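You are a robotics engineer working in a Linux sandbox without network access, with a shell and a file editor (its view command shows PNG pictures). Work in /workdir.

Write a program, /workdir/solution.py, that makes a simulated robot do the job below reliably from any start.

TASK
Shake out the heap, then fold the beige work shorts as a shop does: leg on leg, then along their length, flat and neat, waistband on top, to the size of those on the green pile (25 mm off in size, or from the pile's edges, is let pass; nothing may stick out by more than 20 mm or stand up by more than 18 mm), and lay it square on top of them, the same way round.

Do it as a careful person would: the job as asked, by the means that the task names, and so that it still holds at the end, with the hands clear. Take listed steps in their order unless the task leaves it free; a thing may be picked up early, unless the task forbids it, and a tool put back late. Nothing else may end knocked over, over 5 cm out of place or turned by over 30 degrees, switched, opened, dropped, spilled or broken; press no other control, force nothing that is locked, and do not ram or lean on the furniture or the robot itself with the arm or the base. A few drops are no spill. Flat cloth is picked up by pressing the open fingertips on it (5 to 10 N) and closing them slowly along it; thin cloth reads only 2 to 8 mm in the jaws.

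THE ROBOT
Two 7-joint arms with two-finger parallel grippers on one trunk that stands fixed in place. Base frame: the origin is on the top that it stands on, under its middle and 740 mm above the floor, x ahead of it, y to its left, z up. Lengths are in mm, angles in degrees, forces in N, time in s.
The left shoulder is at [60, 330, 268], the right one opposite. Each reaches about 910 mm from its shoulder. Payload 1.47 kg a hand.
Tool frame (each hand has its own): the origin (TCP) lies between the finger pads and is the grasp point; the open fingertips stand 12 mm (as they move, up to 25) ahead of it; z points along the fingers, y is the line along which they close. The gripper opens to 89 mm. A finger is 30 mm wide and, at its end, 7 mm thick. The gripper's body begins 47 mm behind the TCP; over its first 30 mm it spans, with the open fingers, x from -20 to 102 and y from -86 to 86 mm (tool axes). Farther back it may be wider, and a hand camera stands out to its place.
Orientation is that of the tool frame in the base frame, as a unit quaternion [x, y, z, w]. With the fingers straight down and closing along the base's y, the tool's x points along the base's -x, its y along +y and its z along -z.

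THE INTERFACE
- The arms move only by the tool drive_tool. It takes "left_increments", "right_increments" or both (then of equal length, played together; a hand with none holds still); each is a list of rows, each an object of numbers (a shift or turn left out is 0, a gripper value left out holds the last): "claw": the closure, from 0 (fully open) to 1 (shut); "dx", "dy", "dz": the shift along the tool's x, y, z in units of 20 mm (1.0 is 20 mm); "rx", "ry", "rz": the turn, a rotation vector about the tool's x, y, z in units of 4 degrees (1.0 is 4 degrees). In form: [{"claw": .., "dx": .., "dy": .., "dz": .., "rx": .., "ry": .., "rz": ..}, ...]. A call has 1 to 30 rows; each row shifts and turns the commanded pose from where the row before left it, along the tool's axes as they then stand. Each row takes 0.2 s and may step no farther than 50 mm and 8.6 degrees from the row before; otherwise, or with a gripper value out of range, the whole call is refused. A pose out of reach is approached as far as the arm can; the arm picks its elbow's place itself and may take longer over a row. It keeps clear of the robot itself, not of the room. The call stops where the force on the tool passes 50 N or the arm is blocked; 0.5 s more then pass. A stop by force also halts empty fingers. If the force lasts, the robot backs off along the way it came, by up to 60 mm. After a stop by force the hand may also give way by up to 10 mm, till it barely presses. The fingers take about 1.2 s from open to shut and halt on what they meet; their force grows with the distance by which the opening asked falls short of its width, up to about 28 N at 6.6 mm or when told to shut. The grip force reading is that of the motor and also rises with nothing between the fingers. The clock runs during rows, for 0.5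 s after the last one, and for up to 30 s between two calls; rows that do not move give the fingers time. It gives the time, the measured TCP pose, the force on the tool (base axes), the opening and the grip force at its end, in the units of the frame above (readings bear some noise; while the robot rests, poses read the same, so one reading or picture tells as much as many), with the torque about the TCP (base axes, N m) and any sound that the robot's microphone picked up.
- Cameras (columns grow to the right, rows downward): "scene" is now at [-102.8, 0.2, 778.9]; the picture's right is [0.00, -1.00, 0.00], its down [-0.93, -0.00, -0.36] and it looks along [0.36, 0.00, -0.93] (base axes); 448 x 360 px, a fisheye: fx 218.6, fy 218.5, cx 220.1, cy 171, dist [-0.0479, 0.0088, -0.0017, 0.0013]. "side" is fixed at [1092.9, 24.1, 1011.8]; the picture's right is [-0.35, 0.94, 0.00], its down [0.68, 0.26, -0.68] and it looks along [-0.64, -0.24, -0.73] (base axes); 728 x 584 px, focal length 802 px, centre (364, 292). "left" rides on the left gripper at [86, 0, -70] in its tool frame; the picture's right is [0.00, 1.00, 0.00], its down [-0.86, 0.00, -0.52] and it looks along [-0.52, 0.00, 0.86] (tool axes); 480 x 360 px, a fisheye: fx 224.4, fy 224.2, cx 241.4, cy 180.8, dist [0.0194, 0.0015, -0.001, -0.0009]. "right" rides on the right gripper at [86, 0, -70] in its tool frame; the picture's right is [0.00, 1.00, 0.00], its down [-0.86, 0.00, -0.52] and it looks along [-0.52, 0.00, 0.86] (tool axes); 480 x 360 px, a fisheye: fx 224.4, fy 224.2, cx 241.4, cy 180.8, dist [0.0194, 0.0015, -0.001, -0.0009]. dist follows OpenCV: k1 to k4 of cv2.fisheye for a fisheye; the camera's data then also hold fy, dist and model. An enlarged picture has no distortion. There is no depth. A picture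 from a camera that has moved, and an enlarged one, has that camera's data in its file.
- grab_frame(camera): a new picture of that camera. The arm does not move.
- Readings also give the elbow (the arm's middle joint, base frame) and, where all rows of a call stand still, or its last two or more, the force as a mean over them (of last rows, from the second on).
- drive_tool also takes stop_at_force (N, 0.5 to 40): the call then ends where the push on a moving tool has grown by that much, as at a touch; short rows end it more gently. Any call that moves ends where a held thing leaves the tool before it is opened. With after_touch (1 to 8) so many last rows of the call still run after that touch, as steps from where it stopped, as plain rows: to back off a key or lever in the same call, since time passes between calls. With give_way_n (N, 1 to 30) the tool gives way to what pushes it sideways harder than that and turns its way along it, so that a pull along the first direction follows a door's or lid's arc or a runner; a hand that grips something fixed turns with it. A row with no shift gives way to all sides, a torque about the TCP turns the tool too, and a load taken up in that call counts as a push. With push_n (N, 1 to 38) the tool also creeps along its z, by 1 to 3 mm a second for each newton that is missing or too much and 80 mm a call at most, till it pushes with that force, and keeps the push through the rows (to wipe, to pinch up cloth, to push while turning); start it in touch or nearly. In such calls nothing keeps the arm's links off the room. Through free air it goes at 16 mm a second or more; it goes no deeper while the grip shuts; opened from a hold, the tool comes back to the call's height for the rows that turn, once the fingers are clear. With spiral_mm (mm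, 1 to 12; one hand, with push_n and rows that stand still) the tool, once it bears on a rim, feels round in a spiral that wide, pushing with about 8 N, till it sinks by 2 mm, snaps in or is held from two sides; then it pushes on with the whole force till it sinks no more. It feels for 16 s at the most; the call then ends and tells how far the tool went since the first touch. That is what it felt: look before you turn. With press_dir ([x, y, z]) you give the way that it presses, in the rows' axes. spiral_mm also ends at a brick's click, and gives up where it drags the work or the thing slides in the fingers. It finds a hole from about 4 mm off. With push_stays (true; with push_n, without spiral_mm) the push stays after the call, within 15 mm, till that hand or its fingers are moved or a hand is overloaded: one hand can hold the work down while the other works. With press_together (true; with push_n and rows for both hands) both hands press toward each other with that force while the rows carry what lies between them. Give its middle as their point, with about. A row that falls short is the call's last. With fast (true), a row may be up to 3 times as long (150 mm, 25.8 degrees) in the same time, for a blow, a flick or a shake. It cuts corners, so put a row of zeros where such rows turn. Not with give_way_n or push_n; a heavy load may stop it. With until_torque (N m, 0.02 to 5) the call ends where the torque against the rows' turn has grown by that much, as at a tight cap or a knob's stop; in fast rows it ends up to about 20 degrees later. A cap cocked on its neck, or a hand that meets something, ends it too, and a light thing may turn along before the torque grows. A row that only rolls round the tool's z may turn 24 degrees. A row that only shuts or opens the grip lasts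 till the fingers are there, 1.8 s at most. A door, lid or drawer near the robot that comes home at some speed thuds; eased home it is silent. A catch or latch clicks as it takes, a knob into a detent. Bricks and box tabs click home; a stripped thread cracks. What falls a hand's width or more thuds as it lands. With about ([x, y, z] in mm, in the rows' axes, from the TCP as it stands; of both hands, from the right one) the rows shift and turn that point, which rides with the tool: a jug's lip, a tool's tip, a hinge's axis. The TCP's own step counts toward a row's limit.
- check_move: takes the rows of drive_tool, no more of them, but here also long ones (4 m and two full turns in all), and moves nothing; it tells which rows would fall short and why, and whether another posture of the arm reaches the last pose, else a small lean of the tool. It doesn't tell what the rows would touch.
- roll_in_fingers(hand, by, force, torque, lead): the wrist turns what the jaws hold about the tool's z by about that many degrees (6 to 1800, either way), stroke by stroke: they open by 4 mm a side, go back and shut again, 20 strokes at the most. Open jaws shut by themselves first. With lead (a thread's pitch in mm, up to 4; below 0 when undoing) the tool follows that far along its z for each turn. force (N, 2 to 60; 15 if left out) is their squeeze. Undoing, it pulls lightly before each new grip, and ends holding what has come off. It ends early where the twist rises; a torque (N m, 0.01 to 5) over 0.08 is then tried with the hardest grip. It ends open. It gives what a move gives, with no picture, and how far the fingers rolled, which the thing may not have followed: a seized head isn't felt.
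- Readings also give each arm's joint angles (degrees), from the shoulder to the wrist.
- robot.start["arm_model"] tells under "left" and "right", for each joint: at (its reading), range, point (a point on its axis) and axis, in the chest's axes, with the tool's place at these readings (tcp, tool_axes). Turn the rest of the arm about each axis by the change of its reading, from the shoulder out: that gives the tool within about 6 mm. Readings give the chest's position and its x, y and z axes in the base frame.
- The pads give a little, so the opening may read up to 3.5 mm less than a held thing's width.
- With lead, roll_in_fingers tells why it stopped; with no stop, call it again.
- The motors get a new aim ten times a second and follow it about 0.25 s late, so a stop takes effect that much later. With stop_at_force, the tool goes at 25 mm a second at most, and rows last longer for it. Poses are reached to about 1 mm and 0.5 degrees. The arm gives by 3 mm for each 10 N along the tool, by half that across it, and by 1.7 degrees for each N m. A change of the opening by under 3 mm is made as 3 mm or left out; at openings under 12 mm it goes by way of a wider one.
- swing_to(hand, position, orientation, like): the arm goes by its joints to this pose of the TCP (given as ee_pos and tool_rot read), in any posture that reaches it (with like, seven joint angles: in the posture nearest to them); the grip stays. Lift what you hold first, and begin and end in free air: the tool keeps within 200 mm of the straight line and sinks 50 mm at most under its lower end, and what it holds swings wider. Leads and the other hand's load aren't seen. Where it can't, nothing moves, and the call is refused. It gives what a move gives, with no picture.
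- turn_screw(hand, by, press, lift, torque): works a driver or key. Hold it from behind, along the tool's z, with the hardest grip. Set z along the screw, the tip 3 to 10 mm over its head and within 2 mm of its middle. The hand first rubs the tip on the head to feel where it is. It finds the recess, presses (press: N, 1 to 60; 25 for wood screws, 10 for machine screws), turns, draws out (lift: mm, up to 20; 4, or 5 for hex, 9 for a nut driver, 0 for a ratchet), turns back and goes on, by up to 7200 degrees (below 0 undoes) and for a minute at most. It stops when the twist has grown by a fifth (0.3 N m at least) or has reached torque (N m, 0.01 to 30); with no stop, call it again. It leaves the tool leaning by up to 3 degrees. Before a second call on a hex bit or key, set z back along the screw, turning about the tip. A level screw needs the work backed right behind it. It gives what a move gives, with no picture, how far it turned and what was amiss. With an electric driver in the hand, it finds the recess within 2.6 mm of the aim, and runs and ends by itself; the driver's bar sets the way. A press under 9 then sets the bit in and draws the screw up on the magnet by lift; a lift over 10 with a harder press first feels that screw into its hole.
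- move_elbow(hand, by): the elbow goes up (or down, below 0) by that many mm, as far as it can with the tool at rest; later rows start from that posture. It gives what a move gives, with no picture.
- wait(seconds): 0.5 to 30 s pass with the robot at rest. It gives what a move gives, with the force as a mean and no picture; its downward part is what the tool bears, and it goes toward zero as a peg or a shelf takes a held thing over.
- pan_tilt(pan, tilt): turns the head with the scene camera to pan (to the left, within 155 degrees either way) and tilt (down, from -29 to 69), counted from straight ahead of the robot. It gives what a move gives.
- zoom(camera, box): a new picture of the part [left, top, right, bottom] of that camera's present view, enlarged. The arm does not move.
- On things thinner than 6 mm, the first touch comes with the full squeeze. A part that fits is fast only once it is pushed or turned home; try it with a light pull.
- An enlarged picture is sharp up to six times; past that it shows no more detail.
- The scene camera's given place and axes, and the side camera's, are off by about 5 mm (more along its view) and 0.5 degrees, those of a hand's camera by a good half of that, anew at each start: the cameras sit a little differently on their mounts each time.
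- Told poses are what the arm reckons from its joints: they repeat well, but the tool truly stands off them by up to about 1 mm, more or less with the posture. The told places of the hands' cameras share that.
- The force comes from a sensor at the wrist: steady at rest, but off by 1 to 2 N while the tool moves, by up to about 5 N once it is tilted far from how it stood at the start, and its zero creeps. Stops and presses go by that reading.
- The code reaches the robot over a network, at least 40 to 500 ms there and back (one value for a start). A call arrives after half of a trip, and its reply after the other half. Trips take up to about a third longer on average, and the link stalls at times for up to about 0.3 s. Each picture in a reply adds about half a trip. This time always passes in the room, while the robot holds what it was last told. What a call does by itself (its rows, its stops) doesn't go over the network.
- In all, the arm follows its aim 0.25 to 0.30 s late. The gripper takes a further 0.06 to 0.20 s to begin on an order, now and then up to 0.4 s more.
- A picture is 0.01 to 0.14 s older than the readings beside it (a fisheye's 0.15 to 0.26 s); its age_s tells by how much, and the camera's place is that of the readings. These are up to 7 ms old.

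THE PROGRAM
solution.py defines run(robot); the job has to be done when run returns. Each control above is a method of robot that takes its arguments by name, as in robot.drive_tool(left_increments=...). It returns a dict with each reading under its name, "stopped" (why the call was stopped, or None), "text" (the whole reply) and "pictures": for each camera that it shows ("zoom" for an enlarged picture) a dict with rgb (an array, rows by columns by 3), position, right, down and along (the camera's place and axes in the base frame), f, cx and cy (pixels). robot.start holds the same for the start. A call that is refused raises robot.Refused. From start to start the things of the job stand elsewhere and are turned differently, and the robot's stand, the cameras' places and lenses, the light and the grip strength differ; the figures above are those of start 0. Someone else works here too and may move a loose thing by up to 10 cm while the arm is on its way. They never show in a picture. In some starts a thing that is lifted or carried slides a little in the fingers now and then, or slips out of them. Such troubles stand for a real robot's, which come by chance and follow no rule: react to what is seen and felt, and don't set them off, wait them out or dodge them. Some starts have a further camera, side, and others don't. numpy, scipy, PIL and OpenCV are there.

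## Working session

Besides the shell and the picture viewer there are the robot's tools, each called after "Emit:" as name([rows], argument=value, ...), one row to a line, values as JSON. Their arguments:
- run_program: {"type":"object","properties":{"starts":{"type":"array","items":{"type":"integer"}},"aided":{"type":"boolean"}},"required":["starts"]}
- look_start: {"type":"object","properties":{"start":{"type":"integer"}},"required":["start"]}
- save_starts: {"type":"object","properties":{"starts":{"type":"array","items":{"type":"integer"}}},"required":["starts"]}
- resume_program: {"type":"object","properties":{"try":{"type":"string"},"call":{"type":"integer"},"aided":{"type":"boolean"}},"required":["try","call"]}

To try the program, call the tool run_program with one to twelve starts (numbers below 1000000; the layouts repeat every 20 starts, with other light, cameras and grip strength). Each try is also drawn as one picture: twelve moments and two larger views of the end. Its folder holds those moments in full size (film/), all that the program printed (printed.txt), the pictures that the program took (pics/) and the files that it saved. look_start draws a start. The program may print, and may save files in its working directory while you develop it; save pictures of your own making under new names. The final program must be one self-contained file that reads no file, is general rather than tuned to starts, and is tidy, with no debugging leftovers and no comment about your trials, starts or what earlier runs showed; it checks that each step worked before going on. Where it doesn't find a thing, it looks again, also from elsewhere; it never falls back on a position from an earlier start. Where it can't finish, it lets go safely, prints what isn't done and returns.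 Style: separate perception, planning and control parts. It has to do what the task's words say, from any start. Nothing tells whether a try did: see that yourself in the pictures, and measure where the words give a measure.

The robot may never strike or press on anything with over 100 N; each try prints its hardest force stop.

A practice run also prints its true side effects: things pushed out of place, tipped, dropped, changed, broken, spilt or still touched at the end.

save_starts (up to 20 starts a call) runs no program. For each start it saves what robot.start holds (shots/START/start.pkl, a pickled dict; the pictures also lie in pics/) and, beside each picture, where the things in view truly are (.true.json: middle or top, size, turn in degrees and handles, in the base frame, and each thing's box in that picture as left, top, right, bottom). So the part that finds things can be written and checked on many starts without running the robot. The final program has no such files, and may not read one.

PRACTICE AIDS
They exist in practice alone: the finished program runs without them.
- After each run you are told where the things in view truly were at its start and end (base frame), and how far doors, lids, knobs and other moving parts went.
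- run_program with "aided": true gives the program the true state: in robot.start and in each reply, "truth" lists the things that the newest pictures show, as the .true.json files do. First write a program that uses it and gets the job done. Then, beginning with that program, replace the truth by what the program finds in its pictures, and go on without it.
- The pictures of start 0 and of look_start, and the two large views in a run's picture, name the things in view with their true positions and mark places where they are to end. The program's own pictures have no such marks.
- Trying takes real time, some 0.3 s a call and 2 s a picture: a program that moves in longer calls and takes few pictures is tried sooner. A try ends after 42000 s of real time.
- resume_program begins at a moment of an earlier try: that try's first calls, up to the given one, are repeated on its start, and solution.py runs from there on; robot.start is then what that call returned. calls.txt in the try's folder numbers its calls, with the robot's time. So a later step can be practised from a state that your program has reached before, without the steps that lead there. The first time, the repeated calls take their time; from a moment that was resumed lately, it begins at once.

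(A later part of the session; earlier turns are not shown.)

View /workdir/tmp/m.png

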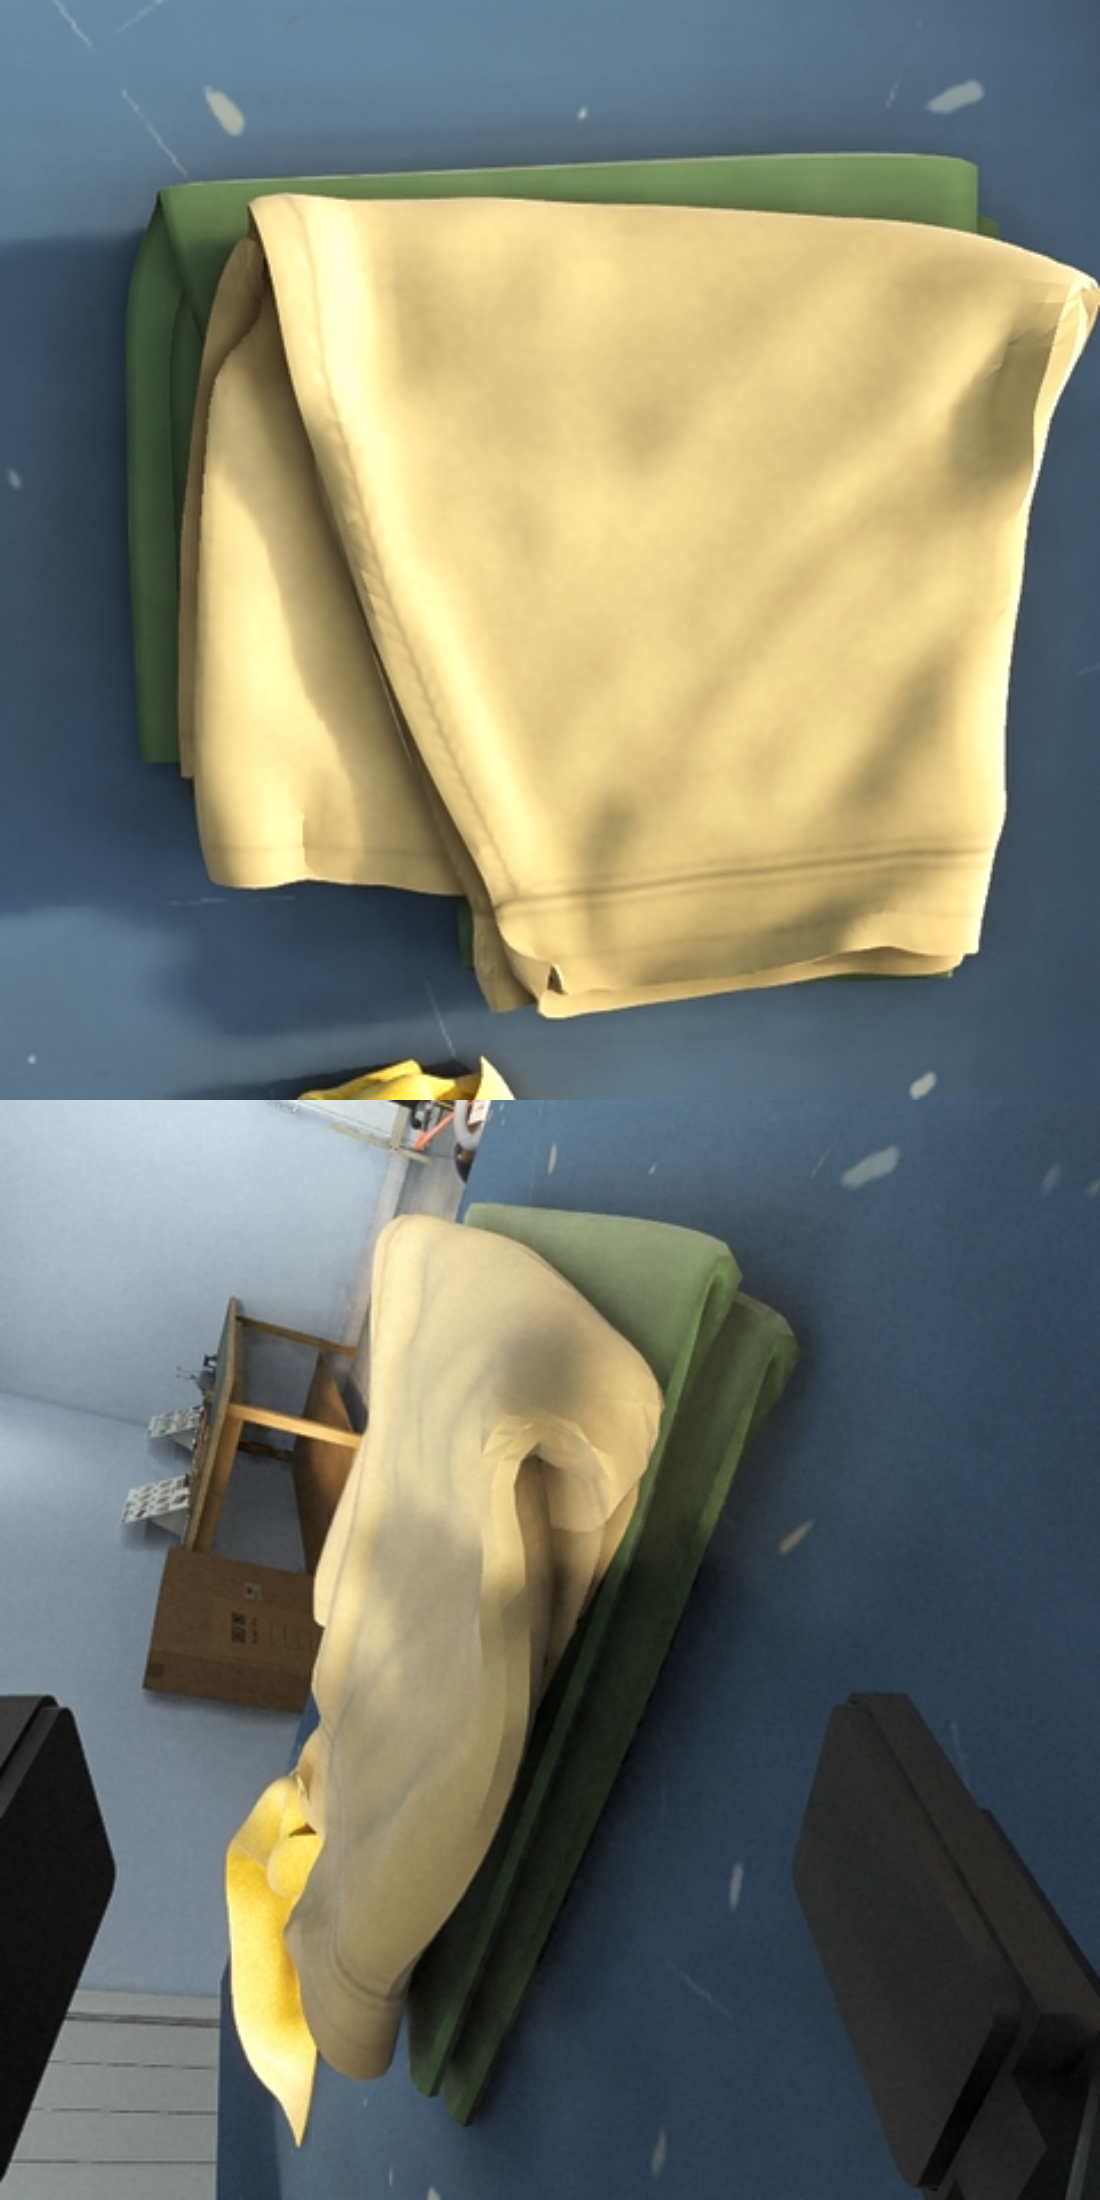

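```bash
cd /workdir; ls; ls dev runs; wc -l dev/*.py; cat dev/a_head.py
```

```text
dev
pics
runs
shots
solution.py
start0
tmp
dev:
a_head.py
b_see.py
base0.py
base1.py
c_arms.py
cam.py
ctl.py
d_job.py
kin.py
lg.sh
m.sh
mk.sh
mock.py
mont.py
see1.py
sh.py
t_guard.py
t_kin.py
v.py
x_cal.py
x_exp.py
x_f1.py
x_f2.py
x_p.py
z_debug.py

runs:
002_start1
003_start0
004_start0
005_start0
006_start0
007_start0
008_start0
008_start1
008_start4
008_start5
009_start0
009_start1
009_start2
009_start3
009_start4
009_start5
009_start6
009_start7
010_start0
010_start10
010_start13
010_start14
010_start16
010_start3
010_start6
010_start8
011_start3
012_start10
013_start3
014_start0
014_start1
014_start11
014_start12
014_start15
014_start17
014_start19
014_start2
014_start4
014_start5
014_start7
014_start9
015_start0
015_start1
015_start11
015_start12
015_start15
015_start17
015_start19
015_start2
015_start4
015_start5
015_start7
015_start9
016_start0
016_start1
016_start10
016_start11
016_start12
016_start15
016_start19
016_start2
016_start4
016_start5
016_start7
016_start8
017_start0
017_start1
017_start10
017_start11
017_start12
017_start15
017_start19
017_start2
017_start4
017_start5
017_start7
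017_start8
018_start0
018_start4
018_start5
018_start8
019_start4
020_start10
021_start10
022_start10
023_start10
024_start10
025_start10
026_start10
027_start10
028_start10
029_start10
  207 dev/a_head.py
  145 dev/b_see.py
   69 dev/base0.py
   84 dev/base1.py
  156 dev/c_arms.py
   15 dev/cam.py
  140 dev/ctl.py
  320 dev/d_job.py
   57 dev/kin.py
   52 dev/mock.py
   13 dev/mont.py
   46 dev/see1.py
   12 dev/sh.py
    7 dev/t_guard.py
   12 dev/t_kin.py
   30 dev/v.py
   22 dev/x_cal.py
   41 dev/x_exp.py
   23 dev/x_f1.py
   22 dev/x_f2.py
   20 dev/x_p.py
   21 dev/z_debug.py
 1514 total
from collections import namedtuple

import cv2
import numpy as np
from scipy import ndimage as ndi
from scipy.spatial.distance import cdist
from scipy.spatial.transform import Rotation as Rot

HANDS = ('left', 'right')
BASE = {'left': np.array([60., 330.]), 'right': np.array([60., -330.])}
WALL_Y = -480.
FINGERTIP = 25.
HAND_OUTLINE = np.array([[0, 86, -60], [0, -86, -60], [115, 25, -70], [115, -25, -70]])
RADII = (50, 8)
SWIVELS = {'left': range(-32, 33, 8), 'right': range(-8, 57, 8), 'stretched': range(-32, 33, 8)}
SEEDS = {'left': [11, -25, 0, 115, 0, 90, 0], 'right': [-60, -40, 55, 110, 32, 96, 0], 'stretched': [30, 15, 0, 80, 0, 90, 0]}


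def other(hand):
    return HANDS[hand == 'left']


def unit(v):
    v = np.asarray(v, float)
    return v / (np.linalg.norm(v, axis=-1, keepdims=True) + 1e-9)


def heading(deg):
    return np.array([np.cos(np.radians(deg)), np.sin(np.radians(deg))])


def bearing(v):
    return np.degrees(np.arctan2(v[1], v[0]))


def left_of(v):
    return np.stack([-v[..., 1], v[..., 0]], -1)


def near_angle(angle, to, period=360.):
    return to + (angle - to + period / 2) % period - period / 2


def pose(xy, z, yaw, lean=(0., 0.)):
    """A hand pose. yaw: where its camera side faces; lean: where the fingers point, in degrees off the plumb line."""
    return np.array([xy[0], xy[1], z, yaw, lean[0], lean[1]], float)


def overhang(lean):
    """From the TCP to the shut fingertips, as seen from above."""
    return FINGERTIP * np.sin(np.radians(np.linalg.norm(lean))) * unit(lean)


def reach(hand, xy, z, yaw, lean=(0., 0.)):
    """The pose with the fingertips over xy, leaning to or from the shoulder as much more as the arm needs to get there."""
    out = np.asarray(xy, float) - BASE[hand]
    given = np.dot(lean, unit(out))
    extra = np.array(sorted(np.arange(-45., 91 - given), key=abs))
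    sin, cos = np.sin(np.radians(given + extra)), np.cos(np.radians(given + extra))
    wrist = np.hypot(np.linalg.norm(out) - (247 + FINGERTIP) * sin - 76 * cos, z - 268 + 247 * cos - 76 * sin)
    strain = np.maximum(0, np.maximum(wrist - 612, 200 - wrist))
    lean = lean + extra[np.argmin(strain)] * unit(out)
    return pose(xy - overhang(lean), z, np.clip(yaw, bearing(out) - 150, bearing(out) + 150), lean)


def rotation(p):
    upright = Rot.from_euler('ZY', [p[3] + 180, 180], degrees=True)
    return Rot.from_rotvec([p[5], -p[4], 0], degrees=True) * upright


def pose_of(position, quaternion, yaw_near):
    turn = Rot.from_quat(quaternion)
    finger = turn.apply([0, 0, 1])
    lean = unit(finger[:2]) * np.degrees(np.arccos(np.clip(-finger[2], -1, 1)))
    side = (Rot.from_rotvec([-lean[1], lean[0], 0], degrees=True) * turn).apply([1, 0, 0])
    return pose(position, position[2], near_angle(bearing(side), yaw_near), lean)


def sample(ways, step, turn):
    """Cuts the hands' waypoints into equally many short steps."""
    paths = {hand: [] for hand in ways}
    for i in range(1, len(next(iter(ways.values())))):
        legs = {hand: way[i] - way[i - 1] for hand, way in ways.items()}
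        n = max(max(np.linalg.norm(d[:3]) / step, (abs(d[3]) + np.linalg.norm(d[4:])) / turn) for d in legs.values())
        n = max(1, int(np.ceil(n)))
        for hand, d in legs.items():
            paths[hand] += [ways[hand][i - 1] + d * k / n for k in range(1, n + 1)]
    return paths


def gap(body, other_body):
    """How far (about mm) two arms are apart."""
    return min(cdist(own, theirs).min() - own_radius - their_radius
               for own, own_radius in zip(body, RADII) for theirs, their_radius in zip(other_body, RADII))


class Chain:
    """One arm's kinematics, to foresee where its elbow goes along a path."""

    def __init__(self, hand, start):
        model, chest = start['arm_model'][hand], np.array(start['chest position'])
        self.hand = hand
        self.points, self.axes = np.array(model['point']) + chest, unit(model['axis'])
        self.zero, self.range = np.array(model['at']), np.array(model['range'])
        self.tcp, self.tool = np.array(model['tcp']) + chest, np.array(model['tool_axes']).T

    def forward(self, q):
        turns = Rot.from_rotvec(self.axes * np.radians(q - self.zero)[:, None]).as_matrix()
        frame, shift, points, axes = np.eye(3), np.zeros(3), [], []
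        for point, axis, turn in zip(self.points, self.axes, turns):
            points.append(frame @ point + shift)
            axes.append(frame @ axis)
            shift, frame = shift + frame @ (point - turn @ point), frame @ turn
        return frame @ self.tcp + shift, frame @ self.tool, np.array(points), np.array(axes)

    def yaw_guess(self, q):
        """The hand's yaw, counted on past half a turn as the last joint is."""
        tcp, tool, _, _ = self.forward(np.r_[q[:6], 0])
        untwisted = pose_of(tcp, Rot.from_matrix(tool).as_quat(), bearing(tcp[:2] - BASE[self.hand]))
        return untwisted[3] + (q[6] if self.hand == 'left' else -q[6])

    def solve(self, q, target, rounds=3, swivel=None):
        """Least joint motion to the target, if asked with the elbow swung that far left. Gives the joints and the miss."""
        goal = rotation(target).as_matrix()
        for _ in range(rounds):
            tcp, tool, points, axes = self.forward(q)
            error = np.r_[(target[:3] - tcp) / 300, Rot.from_matrix(goal @ tool.T).as_rotvec()]
            jac = np.vstack([np.cross(axes, tcp - points).T / 300, axes.T])
            if swivel is not None:
                line = unit(points[5] - points[1])
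                left = unit(np.cross([0, 0, 1], line))
                normal = heading(-swivel) @ [left, np.cross(line, left)]
                error = np.r_[error, normal @ (points[1] - points[3]) / 600]
                jac = np.vstack([jac, np.r_[np.cross(axes[:3], points[3] - points[:3]) @ normal / 600, np.zeros(4)]])
            step = np.degrees(jac.T @ np.linalg.solve(jac @ jac.T + 1e-4 * np.eye(len(jac)), error))
            q = np.clip(q + step * min(1, 20 / (np.abs(step).max() + 1e-9)), *self.range.T)
        return q, 300 * np.linalg.norm(error[:6])

    def body(self, q):
        """Points along the arm's links, from the elbow's housing on, and round its hand."""
        tcp, tool, points, axes = self.forward(q)
        elbow, wrist = points[3], points[5]
        links = [np.linspace(elbow - 70 * axes[3], points[4], 5), np.linspace(elbow, points[4], 5), points[6],
                 np.linspace(points[1], elbow, 4), np.linspace(wrist, tcp - 110 * tool[:, 2], 3), points[1] + 125 * axes[1]]
        return np.vstack(links), tcp + HAND_OUTLINE @ tool.T

    def room(self, q):
        """How far (about mm) this posture is from the wall, the head's pole and the joints' ends."""
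        links, hand = self.body(q)
        ends = np.minimum(q - self.range[:, 0], self.range[:, 1] - q).min()
        return min(links[:, 1].min() - 45 - WALL_Y, np.hypot(links[:11, 0], links[:11, 1]).min() - 70,
                   hand[:, 1].min() - WALL_Y - 10, links[5, 2] - 200, 8 * (ends - 3), 5 * (q[3] - 25), 5 * (q[5] + 30))

    def follow(self, q, path):
        """The postures that the arm will take along the path, and the least room among them."""
        postures, least = [q], self.room(q)
        for target in path:
            q, miss = self.solve(q, target)
            postures.append(q)
            least = min(least, self.room(q), 100 - 20 * miss)
        return postures, least

    def postures(self, target, seed):
        """Elbow-up postures that reach the target, with the elbow at different places."""
        q = np.array(SEEDS[seed], float)
        tcp, tool, _, _ = self.forward(q)
        first = pose_of(tcp, Rot.from_matrix(tool).as_quat(), 0)
        twist = np.clip(first[3] - target[3], -170, 170)
        q[6] += twist if self.hand == 'right' else -twist
        first[3] -= twist
        swivels = SWIVELS[seed]
        for between in np.linspace(first, target, 12):
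            q, _ = self.solve(q, between, 3, np.median(swivels) if seed == 'right' else None)
        return [self.solve(self.solve(q, target, 10, swivel)[0], target)[0] for swivel in swivels]

    def best_posture(self, ways, now=None, stretched=False, other_body=None):
        """The posture to begin these waypoints in, and the least room along them."""
        path = sample({self.hand: np.array([ways[0], *ways])}, 60, 15)[self.hand]
        options = []
        for q in self.postures(ways[0], 'stretched' if stretched else self.hand):
            room, effort = self.follow(q, path)[1], 0
            if other_body is not None:
                room = min(room, gap(self.body(q), other_body) - 20)
            if now is not None:
                room = min(room, min(self.room(k) for k in np.linspace(now, q, 8)[1:]) + 25)
                effort = np.abs(q - now)[:3].max()
            options.append((min(room, 60) - .05 * abs(q[4]) - .08 * effort, room, q))
        _, room, q = max(options, key=lambda option: option[0])
        return q, room


def best_pair(chains, ways, stretched):
    """The postures for both arms to begin their waypoints in, so that they keep clear of each other too."""
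    paths = sample({hand: np.array(way) for hand, way in ways.items()}, 70, 20)
    options = {hand: [] for hand in HANDS}
    for hand, chain in chains.items():
        for q in chain.postures(ways[hand][0], 'stretched' if hand in stretched else hand):
            postures, room = chain.follow(q, paths[hand])
            options[hand].append((q, room, [chain.body(k) for k in postures]))
    pairs = []
    for left, left_room, left_bodies in options['left']:
        for right, right_room, right_bodies in options['right']:
            rooms = np.minimum([left_room, right_room, min(map(gap, left_bodies, right_bodies)) - 35], 70)
            pairs.append((rooms.min() + .2 * rooms.sum() - .05 * abs(left[4]), {'left': left, 'right': right}, rooms))
    best = max(pairs, key=lambda pair: pair[0])
    log('pair_room', best[2], best[1])
    return best[1]
```

```bash
cd /workdir; cat dev/b_see.py dev/c_arms.py
```

```text
# ---------------------------------------------------------------- perception

ORIGIN = np.array([40., -500.])
GRID = np.stack(np.meshgrid(np.arange(760.), np.arange(1260.), indexing='ij'), -1) + ORIGIN
TINTS = {'table': (-.25, .22), 'beige': (.17, -.39), 'green': (-.18, -.3), 'grey': (0, -.02), 'yellow': (.2, -1.5),
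         'wood': (.55, -.45)}


def camera_axes(picture):
    return np.array([picture['right'], picture['down'], picture['along']])


def project(picture, xy, z):
    points = np.concatenate([xy, np.full_like(xy[..., :1], z)], -1)
    q = (points - picture['position']) @ camera_axes(picture).T
    if picture.get('model') == 'fisheye':
        radius = np.hypot(q[..., 0], q[..., 1]) + 1e-9
        angle = np.arctan2(radius, q[..., 2])
        scale = angle * np.polyval([*picture['dist'][::-1], 1], angle ** 2) / radius
    else:
        scale = 1 / np.maximum(q[..., 2], 1e-3)
    return np.stack([picture['cx'] + picture['f'] * scale * q[..., 0],
                     picture['cy'] + picture.get('fy', picture['f']) * scale * q[..., 1]], -1)


def plan_view(pictures, z):
    """The pictures laid on the level z, 1 mm a pixel; later ones cover earlier ones."""
    view = np.zeros((*GRID.shape[:2], 3), np.float32)
    best = np.full(GRID.shape[:2], -1.)
    for i, picture in enumerate(pictures):
        uv = project(picture, GRID, z).astype(np.float32)
        rows, columns = picture['rgb'].shape[:2]
        inside = np.minimum(np.minimum(uv[..., 0], columns - 1 - uv[..., 0]), np.minimum(uv[..., 1], rows - 1 - uv[..., 1]))
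        rank = np.where(inside > 1, inside + 1000 * (i > 0), -1)
        warped = cv2.remap(picture['rgb'], uv[..., 0], uv[..., 1], cv2.INTER_CUBIC)
        view[rank > best] = warped[rank > best]
        best = np.maximum(best, rank)
    return view


def at(image, xy):
    """The image's values at these places of the table."""
    index = np.moveaxis(np.asarray(xy) - ORIGIN, -1, 0)
    return ndi.map_coordinates(np.asarray(image, np.float32), index, order=1, mode='nearest')


def sort_colours(view):
    """A mask for each tint, after taking out the colour cast by the blue table."""
    light = np.log(cv2.GaussianBlur(view, (0, 0), 1.2) + 4)
    tint = light[..., [0, 2]] - light[..., 1:2]
    lit = view.max(-1) > 22
    blue = lit & (tint[..., 1] - tint[..., 0] > .25)
    if blue.sum() > 5000:
        tint -= np.clip(np.median(tint[blue], 0) - TINTS['table'], -.15, .15) * .7
    weight = np.array([1.5, 1], np.float32)
    nearest = np.argmin([np.linalg.norm((tint - np.float32(t)) * weight, axis=-1) for t in TINTS.values()], 0)
    return {name: lit & (nearest == i) for i, name in enumerate(TINTS)}


def disc(radius):
    return cv2.getStructuringElement(cv2.MORPH_ELLIPSE, (2 * radius + 1,) * 2)


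def largest(mask, within=True):
    mask = cv2.morphologyEx(mask.astype(np.uint8), cv2.MORPH_OPEN, disc(3))
    mask = cv2.morphologyEx(mask, cv2.MORPH_CLOSE, disc(2))
    labels, count = ndi.label(mask)
    if count == 0:
        return mask > 0
    sizes = ndi.sum(mask & within, labels, np.arange(1, count + 1))
    return ndi.binary_fill_holes(labels == 1 + np.argmax(sizes))


def far_edge(table):
    """How far ahead the table's top ends."""
    band = (GRID[0, :, 1] > -440) & (GRID[0, :, 1] < 400)
    share = table[:, band].mean(1)
    return GRID[np.flatnonzero(ndi.minimum_filter1d(share, 5) > .1).max(initial=0), 0, 0] + 3


def outline(mask):
    """The mask's rim in steps of 1 mm, counter-clockwise."""
    rim = max(cv2.findContours(mask.astype(np.uint8), cv2.RETR_EXTERNAL, cv2.CHAIN_APPROX_NONE)[0], key=len)
    rim = ndi.gaussian_filter1d(rim[:, 0, ::-1] + ORIGIN, 2, axis=0, mode='wrap')
    if np.sum(rim[:, 0] * np.roll(rim[:, 1], -1) - rim[:, 1] * np.roll(rim[:, 0], -1)) < 0:
        rim = rim[::-1]
    rim = np.vstack([rim, rim[:1]])
    along = np.r_[0, np.cumsum(np.linalg.norm(np.diff(rim, axis=0), axis=1))]
    return np.stack([np.interp(np.arange(along[-1]), along, rim[:, k]) for k in (0, 1)], -1)


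class Spot:
    """A place on the outline, and the way from it into the cloth."""

    def __init__(self, tip, inward):
        self.tip, self.inward = tip, inward


class Corner(Spot):
    def __init__(self, rim, index):
        near, far = ([rim[(index + sense * np.arange(*span)) % len(rim)] for sense in (1, -1)] for span in ((5, 17), (6, 32)))
        self.edges = [unit(arm[-4:].mean(0) - arm[:4].mean(0)) for arm in near]
        self.angle = np.degrees(np.arccos(np.clip(self.edges[0] @ self.edges[1], -1, 1)))
        inward = unit(unit(far[0].mean(0) - rim[index]) + unit(far[1].mean(0) - rim[index]))
        super().__init__(rim[index] - 2 * inward, inward)
        self.waist, self.band = 0., left_of(inward)

    def examine(self, picture):
        """Finds out from an enlargement whether the waistband ends here, and on which side it runs."""
        light = np.log(picture['rgb'].mean(-1, dtype=np.float32) + 8)
        strengths = [self.stitching(picture, light, edge, sense) for edge, sense in zip(self.edges, (1, -1))]
        self.waist = max(strengths)
        self.band = left_of(self.inward) * (-1 if strengths[0] > strengths[1] else 1)

    def stitching(self, picture, light, edge, sense):
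        """Over how many mm the waistband's double line of stitches runs beside this edge."""
        along, across = np.meshgrid(np.arange(-6., 44), np.arange(24., 52, .5), indexing='ij')
        best = 0
        for skew in range(-24, 25, 4):
            way = heading(bearing(edge) + skew)
            uv = project(picture, self.tip + along[..., None] * way + across[..., None] * sense * left_of(way), 5)
            strip = ndi.gaussian_filter(ndi.map_coordinates(light, [uv[..., 1], uv[..., 0]], order=1), (3, 1))
            for half in (4, 5, 6):
                outer, first, middle, second, inner = (strip[:, 12 + k * half:44 + k * half] for k in range(-2, 3))
                depth = np.minimum(np.minimum(outer, middle) - first, np.minimum(inner, middle) - second)
                depth = ndi.maximum_filter1d(depth, 3, axis=1)
                best = max(best, np.clip((depth - .004) / .02, 0, 1).sum(0).max())
        return best


def corners(rim):
    ahead, behind = unit(np.roll(rim, -18, 0) - rim), unit(rim - np.roll(rim, 18, 0))
    bend = np.degrees(np.arctan2(np.sum(left_of(behind) * ahead, 1), np.sum(ahead * behind, 1)))
    peaks = (bend > 35) & (bend == ndi.maximum_filter1d(bend, 41, mode='wrap'))
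    return [Corner(rim, i) for i in np.flatnonzero(peaks)]


def box_round(picture, middle, radius):
    """The box in the picture that holds this much of the table round a place."""
    uv = project(picture, middle + radius * np.array([[1., 1], [1, -1], [-1, 1], [-1, -1]]), 5)
    rows, columns = picture['rgb'].shape[:2]
    low = np.clip(uv.min(0), 0, [columns - 30, rows - 30])
    return np.r_[low, np.clip(uv.max(0), low + 30, [columns, rows])].round().astype(int).tolist()


# ---------------------------------------------------------------- control

class Setback(Exception):
    """A step did not go as it should."""


class Refusal(Setback):
    """The robot would not begin a step."""


class Arms:
    def __init__(self, robot):
        self.robot, self.state = robot, robot.start
        self.chains = {hand: Chain(hand, robot.start) for hand in HANDS}
        self.holding, self.stretched = set(), set()

    def read(self, hand, name):
        return np.array(self.state[f'{hand}_{name}'], float)

    def pose(self, hand, yaw_near=None):
        if yaw_near is None:
            yaw_near = self.chains[hand].yaw_guess(self.read(hand, 'joint angles'))
        return pose_of(self.read(hand, 'ee_pos'), self.read(hand, 'tool_rot'), yaw_near)

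    def tip(self, hand):
        now = self.pose(hand)
        return now[:2] + overhang(now[4:])

    def call(self, name, **arguments):
        try:
            self.state = getattr(self.robot, name)(**arguments)
        except self.robot.Refused as refusal:
            raise Refusal(f'{name} was refused: {refusal}')
        return self.state['stopped']

    def check_hold(self):
        for hand in self.holding:
            if self.read(hand, 'width') < 1:
                raise Setback(f'the {hand} hand has lost the shorts')

    def rows(self, hand, path):
        place, turn, rows = self.read(hand, 'ee_pos'), Rot.from_quat(self.read(hand, 'tool_rot')), []
        for target in path:
            shift = turn.inv().apply(target[:3] - place) / 20
            spin = (turn.inv() * rotation(target)).as_rotvec(degrees=True) / 4
            rows.append(dict(zip(('dx', 'dy', 'dz', 'rx', 'ry', 'rz'), map(float, (*shift, *spin)))))
            place, turn = target[:3], rotation(target)
        return rows

    def move(self, goals, step=45., turn=8., planned=False, **options):
        """Straight legs through each hand's waypoints, played together. True if a touch that was asked for ended it."""
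        paths = sample({hand: np.vstack([self.pose(hand), ways]) for hand, ways in goals.items()}, step, turn)
        for first in range(0, len(next(iter(paths.values()))), 30):
            parts = {hand: path[first:first + 30] for hand, path in paths.items()}
            for hand, part in parts.items():
                self.make_room(hand, part, 2 if planned else 15)
            rows = {f'{hand}_increments': self.rows(hand, part) for hand, part in parts.items()}
            stopped = self.call('drive_tool', **rows, **options)
            self.check_hold()
            if stopped and 'stop_at_force' in options and 'as was asked' in stopped:
                return True
            if stopped:
                raise Setback(stopped)
            for hand, part in parts.items():
                if np.linalg.norm(part[-1][:3] - self.read(hand, 'ee_pos')) > 15:
                    raise Setback(f'the {hand} arm fell short')
        return False

    def make_room(self, hand, path, wanted):
        """Takes another posture first if the present one would run into something along this path."""
        chain, joints = self.chains[hand], self.read(hand, 'joint angles')
        room = chain.follow(joints, sample({hand: np.array([self.pose(hand), *path])}, 45, 10)[hand])[1]
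        if room < min(wanted, chain.room(joints) - 5):
            ways = [self.pose(hand), *path]
            better = self.foresee(hand, ways)[1]
            log('make_room', hand, room, better)
            if max(room, better) < -10:
                raise Setback(f'the {hand} arm has no room for its move')
            if better > room + 10:
                self.swing(hand, ways)

    def foresee(self, hand, ways, others_joints=None):
        """The posture to begin these waypoints in and the least room along them, with the other arm at rest."""
        if others_joints is None:
            others_joints = self.read(other(hand), 'joint angles')
        body = self.chains[other(hand)].body(others_joints)
        return self.chains[hand].best_posture(ways, self.read(hand, 'joint angles'), hand in self.stretched, body)

    def swing(self, hand, ways, joints=None):
        if joints is None:
            joints, _ = self.foresee(hand, ways)
        stopped = self.call('swing_to', hand=hand, position=ways[0][:3].tolist(),
                            orientation=rotation(ways[0]).as_quat().tolist(), like=joints.tolist())
        if stopped:
            raise Setback(stopped)
        self.check_hold()

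    def begin(self, hand, ways, joints=None):
        """Goes through free air to the first waypoint, in the posture that suits all of them."""
        try:
            self.swing(hand, ways, joints)
        except Refusal:
            log('refused', hand, ways[0])
            middle = (self.pose(hand) + ways[0]) / 2
            out = middle[:2] - BASE[hand]
            self.swing(hand, [reach(hand, BASE[hand] + unit(out) * max(np.linalg.norm(out), 430), 380, middle[3])])
            try:
                self.swing(hand, ways, joints)
            except Refusal:
                self.move({hand: ways[:1]})

    def begin_both(self, ways):
        postures = best_pair(self.chains, ways, self.stretched)
        for hand in HANDS[::-1]:
            self.begin(hand, ways[hand], postures[hand])

    def jaws(self, openings):
        self.call('drive_tool', **{f'{hand}_increments': [{'claw': float(1 - mm / 89)}] for hand, mm in openings.items()})

    def pinch(self, grips, force=7):
        """Presses the open fingertips on the cloth and closes them along it."""
        self.move({grip.hand: [grip.above(TOUCH_Z)] for grip in grips})
        rows = {}
        for grip in grips:
            opening, sweep = grip.bite.opening, grip.bite.sweep
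            shift = sweep * np.sign(grip.spot.inward @ heading(grip.yaw - 90)) / 160
            closing = [{'claw': float(1 - mm / 89), 'dy': float(shift)} for mm in np.linspace(opening, 12, 9)[1:]]
            rows[f'{grip.hand}_increments'] = [{'claw': 1 - opening / 89}] * 4 + closing + [{'claw': 1.}]
        self.call('drive_tool', push_n=force, **rows)
        self.move({grip.hand: [self.pose(grip.hand) + [0, 0, 8, 0, 0, 0]] for grip in grips})
        self.holding |= {grip.hand for grip in grips}
        self.tighten()

    def tighten(self):
        """Jaws that have halted before their full squeeze are eased and shut again."""
        for _ in range(3):
            self.check_hold()
            weak = [hand for hand in self.holding if self.read(hand, 'grasp_force') < 14]
            if not weak:
                return
            self.jaws({hand: self.read(hand, 'width') + 3 for hand in weak})
            self.jaws({hand: 0 for hand in weak})

    def release(self, hands=HANDS, opening=40):
        """Opens the jaws and draws the fingers back out of the cloth."""
        self.holding -= set(hands)
        self.jaws({hand: opening for hand in hands})
        poses = {hand: self.pose(hand) for hand in hands}
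        self.move({hand: [p - np.r_[rotation(p).apply([0, 0, 70]), 0, 0, 0]] for hand, p in poses.items()}, step=20, planned=True)

    def rise(self, hands=HANDS, z=220):
        low = {hand: self.pose(hand) for hand in hands if self.pose(hand)[2] < z - 10}
        if low:
            self.move({hand: [reach(hand, p[:2], z, p[3])] for hand, p in low.items()}, planned=True)
```

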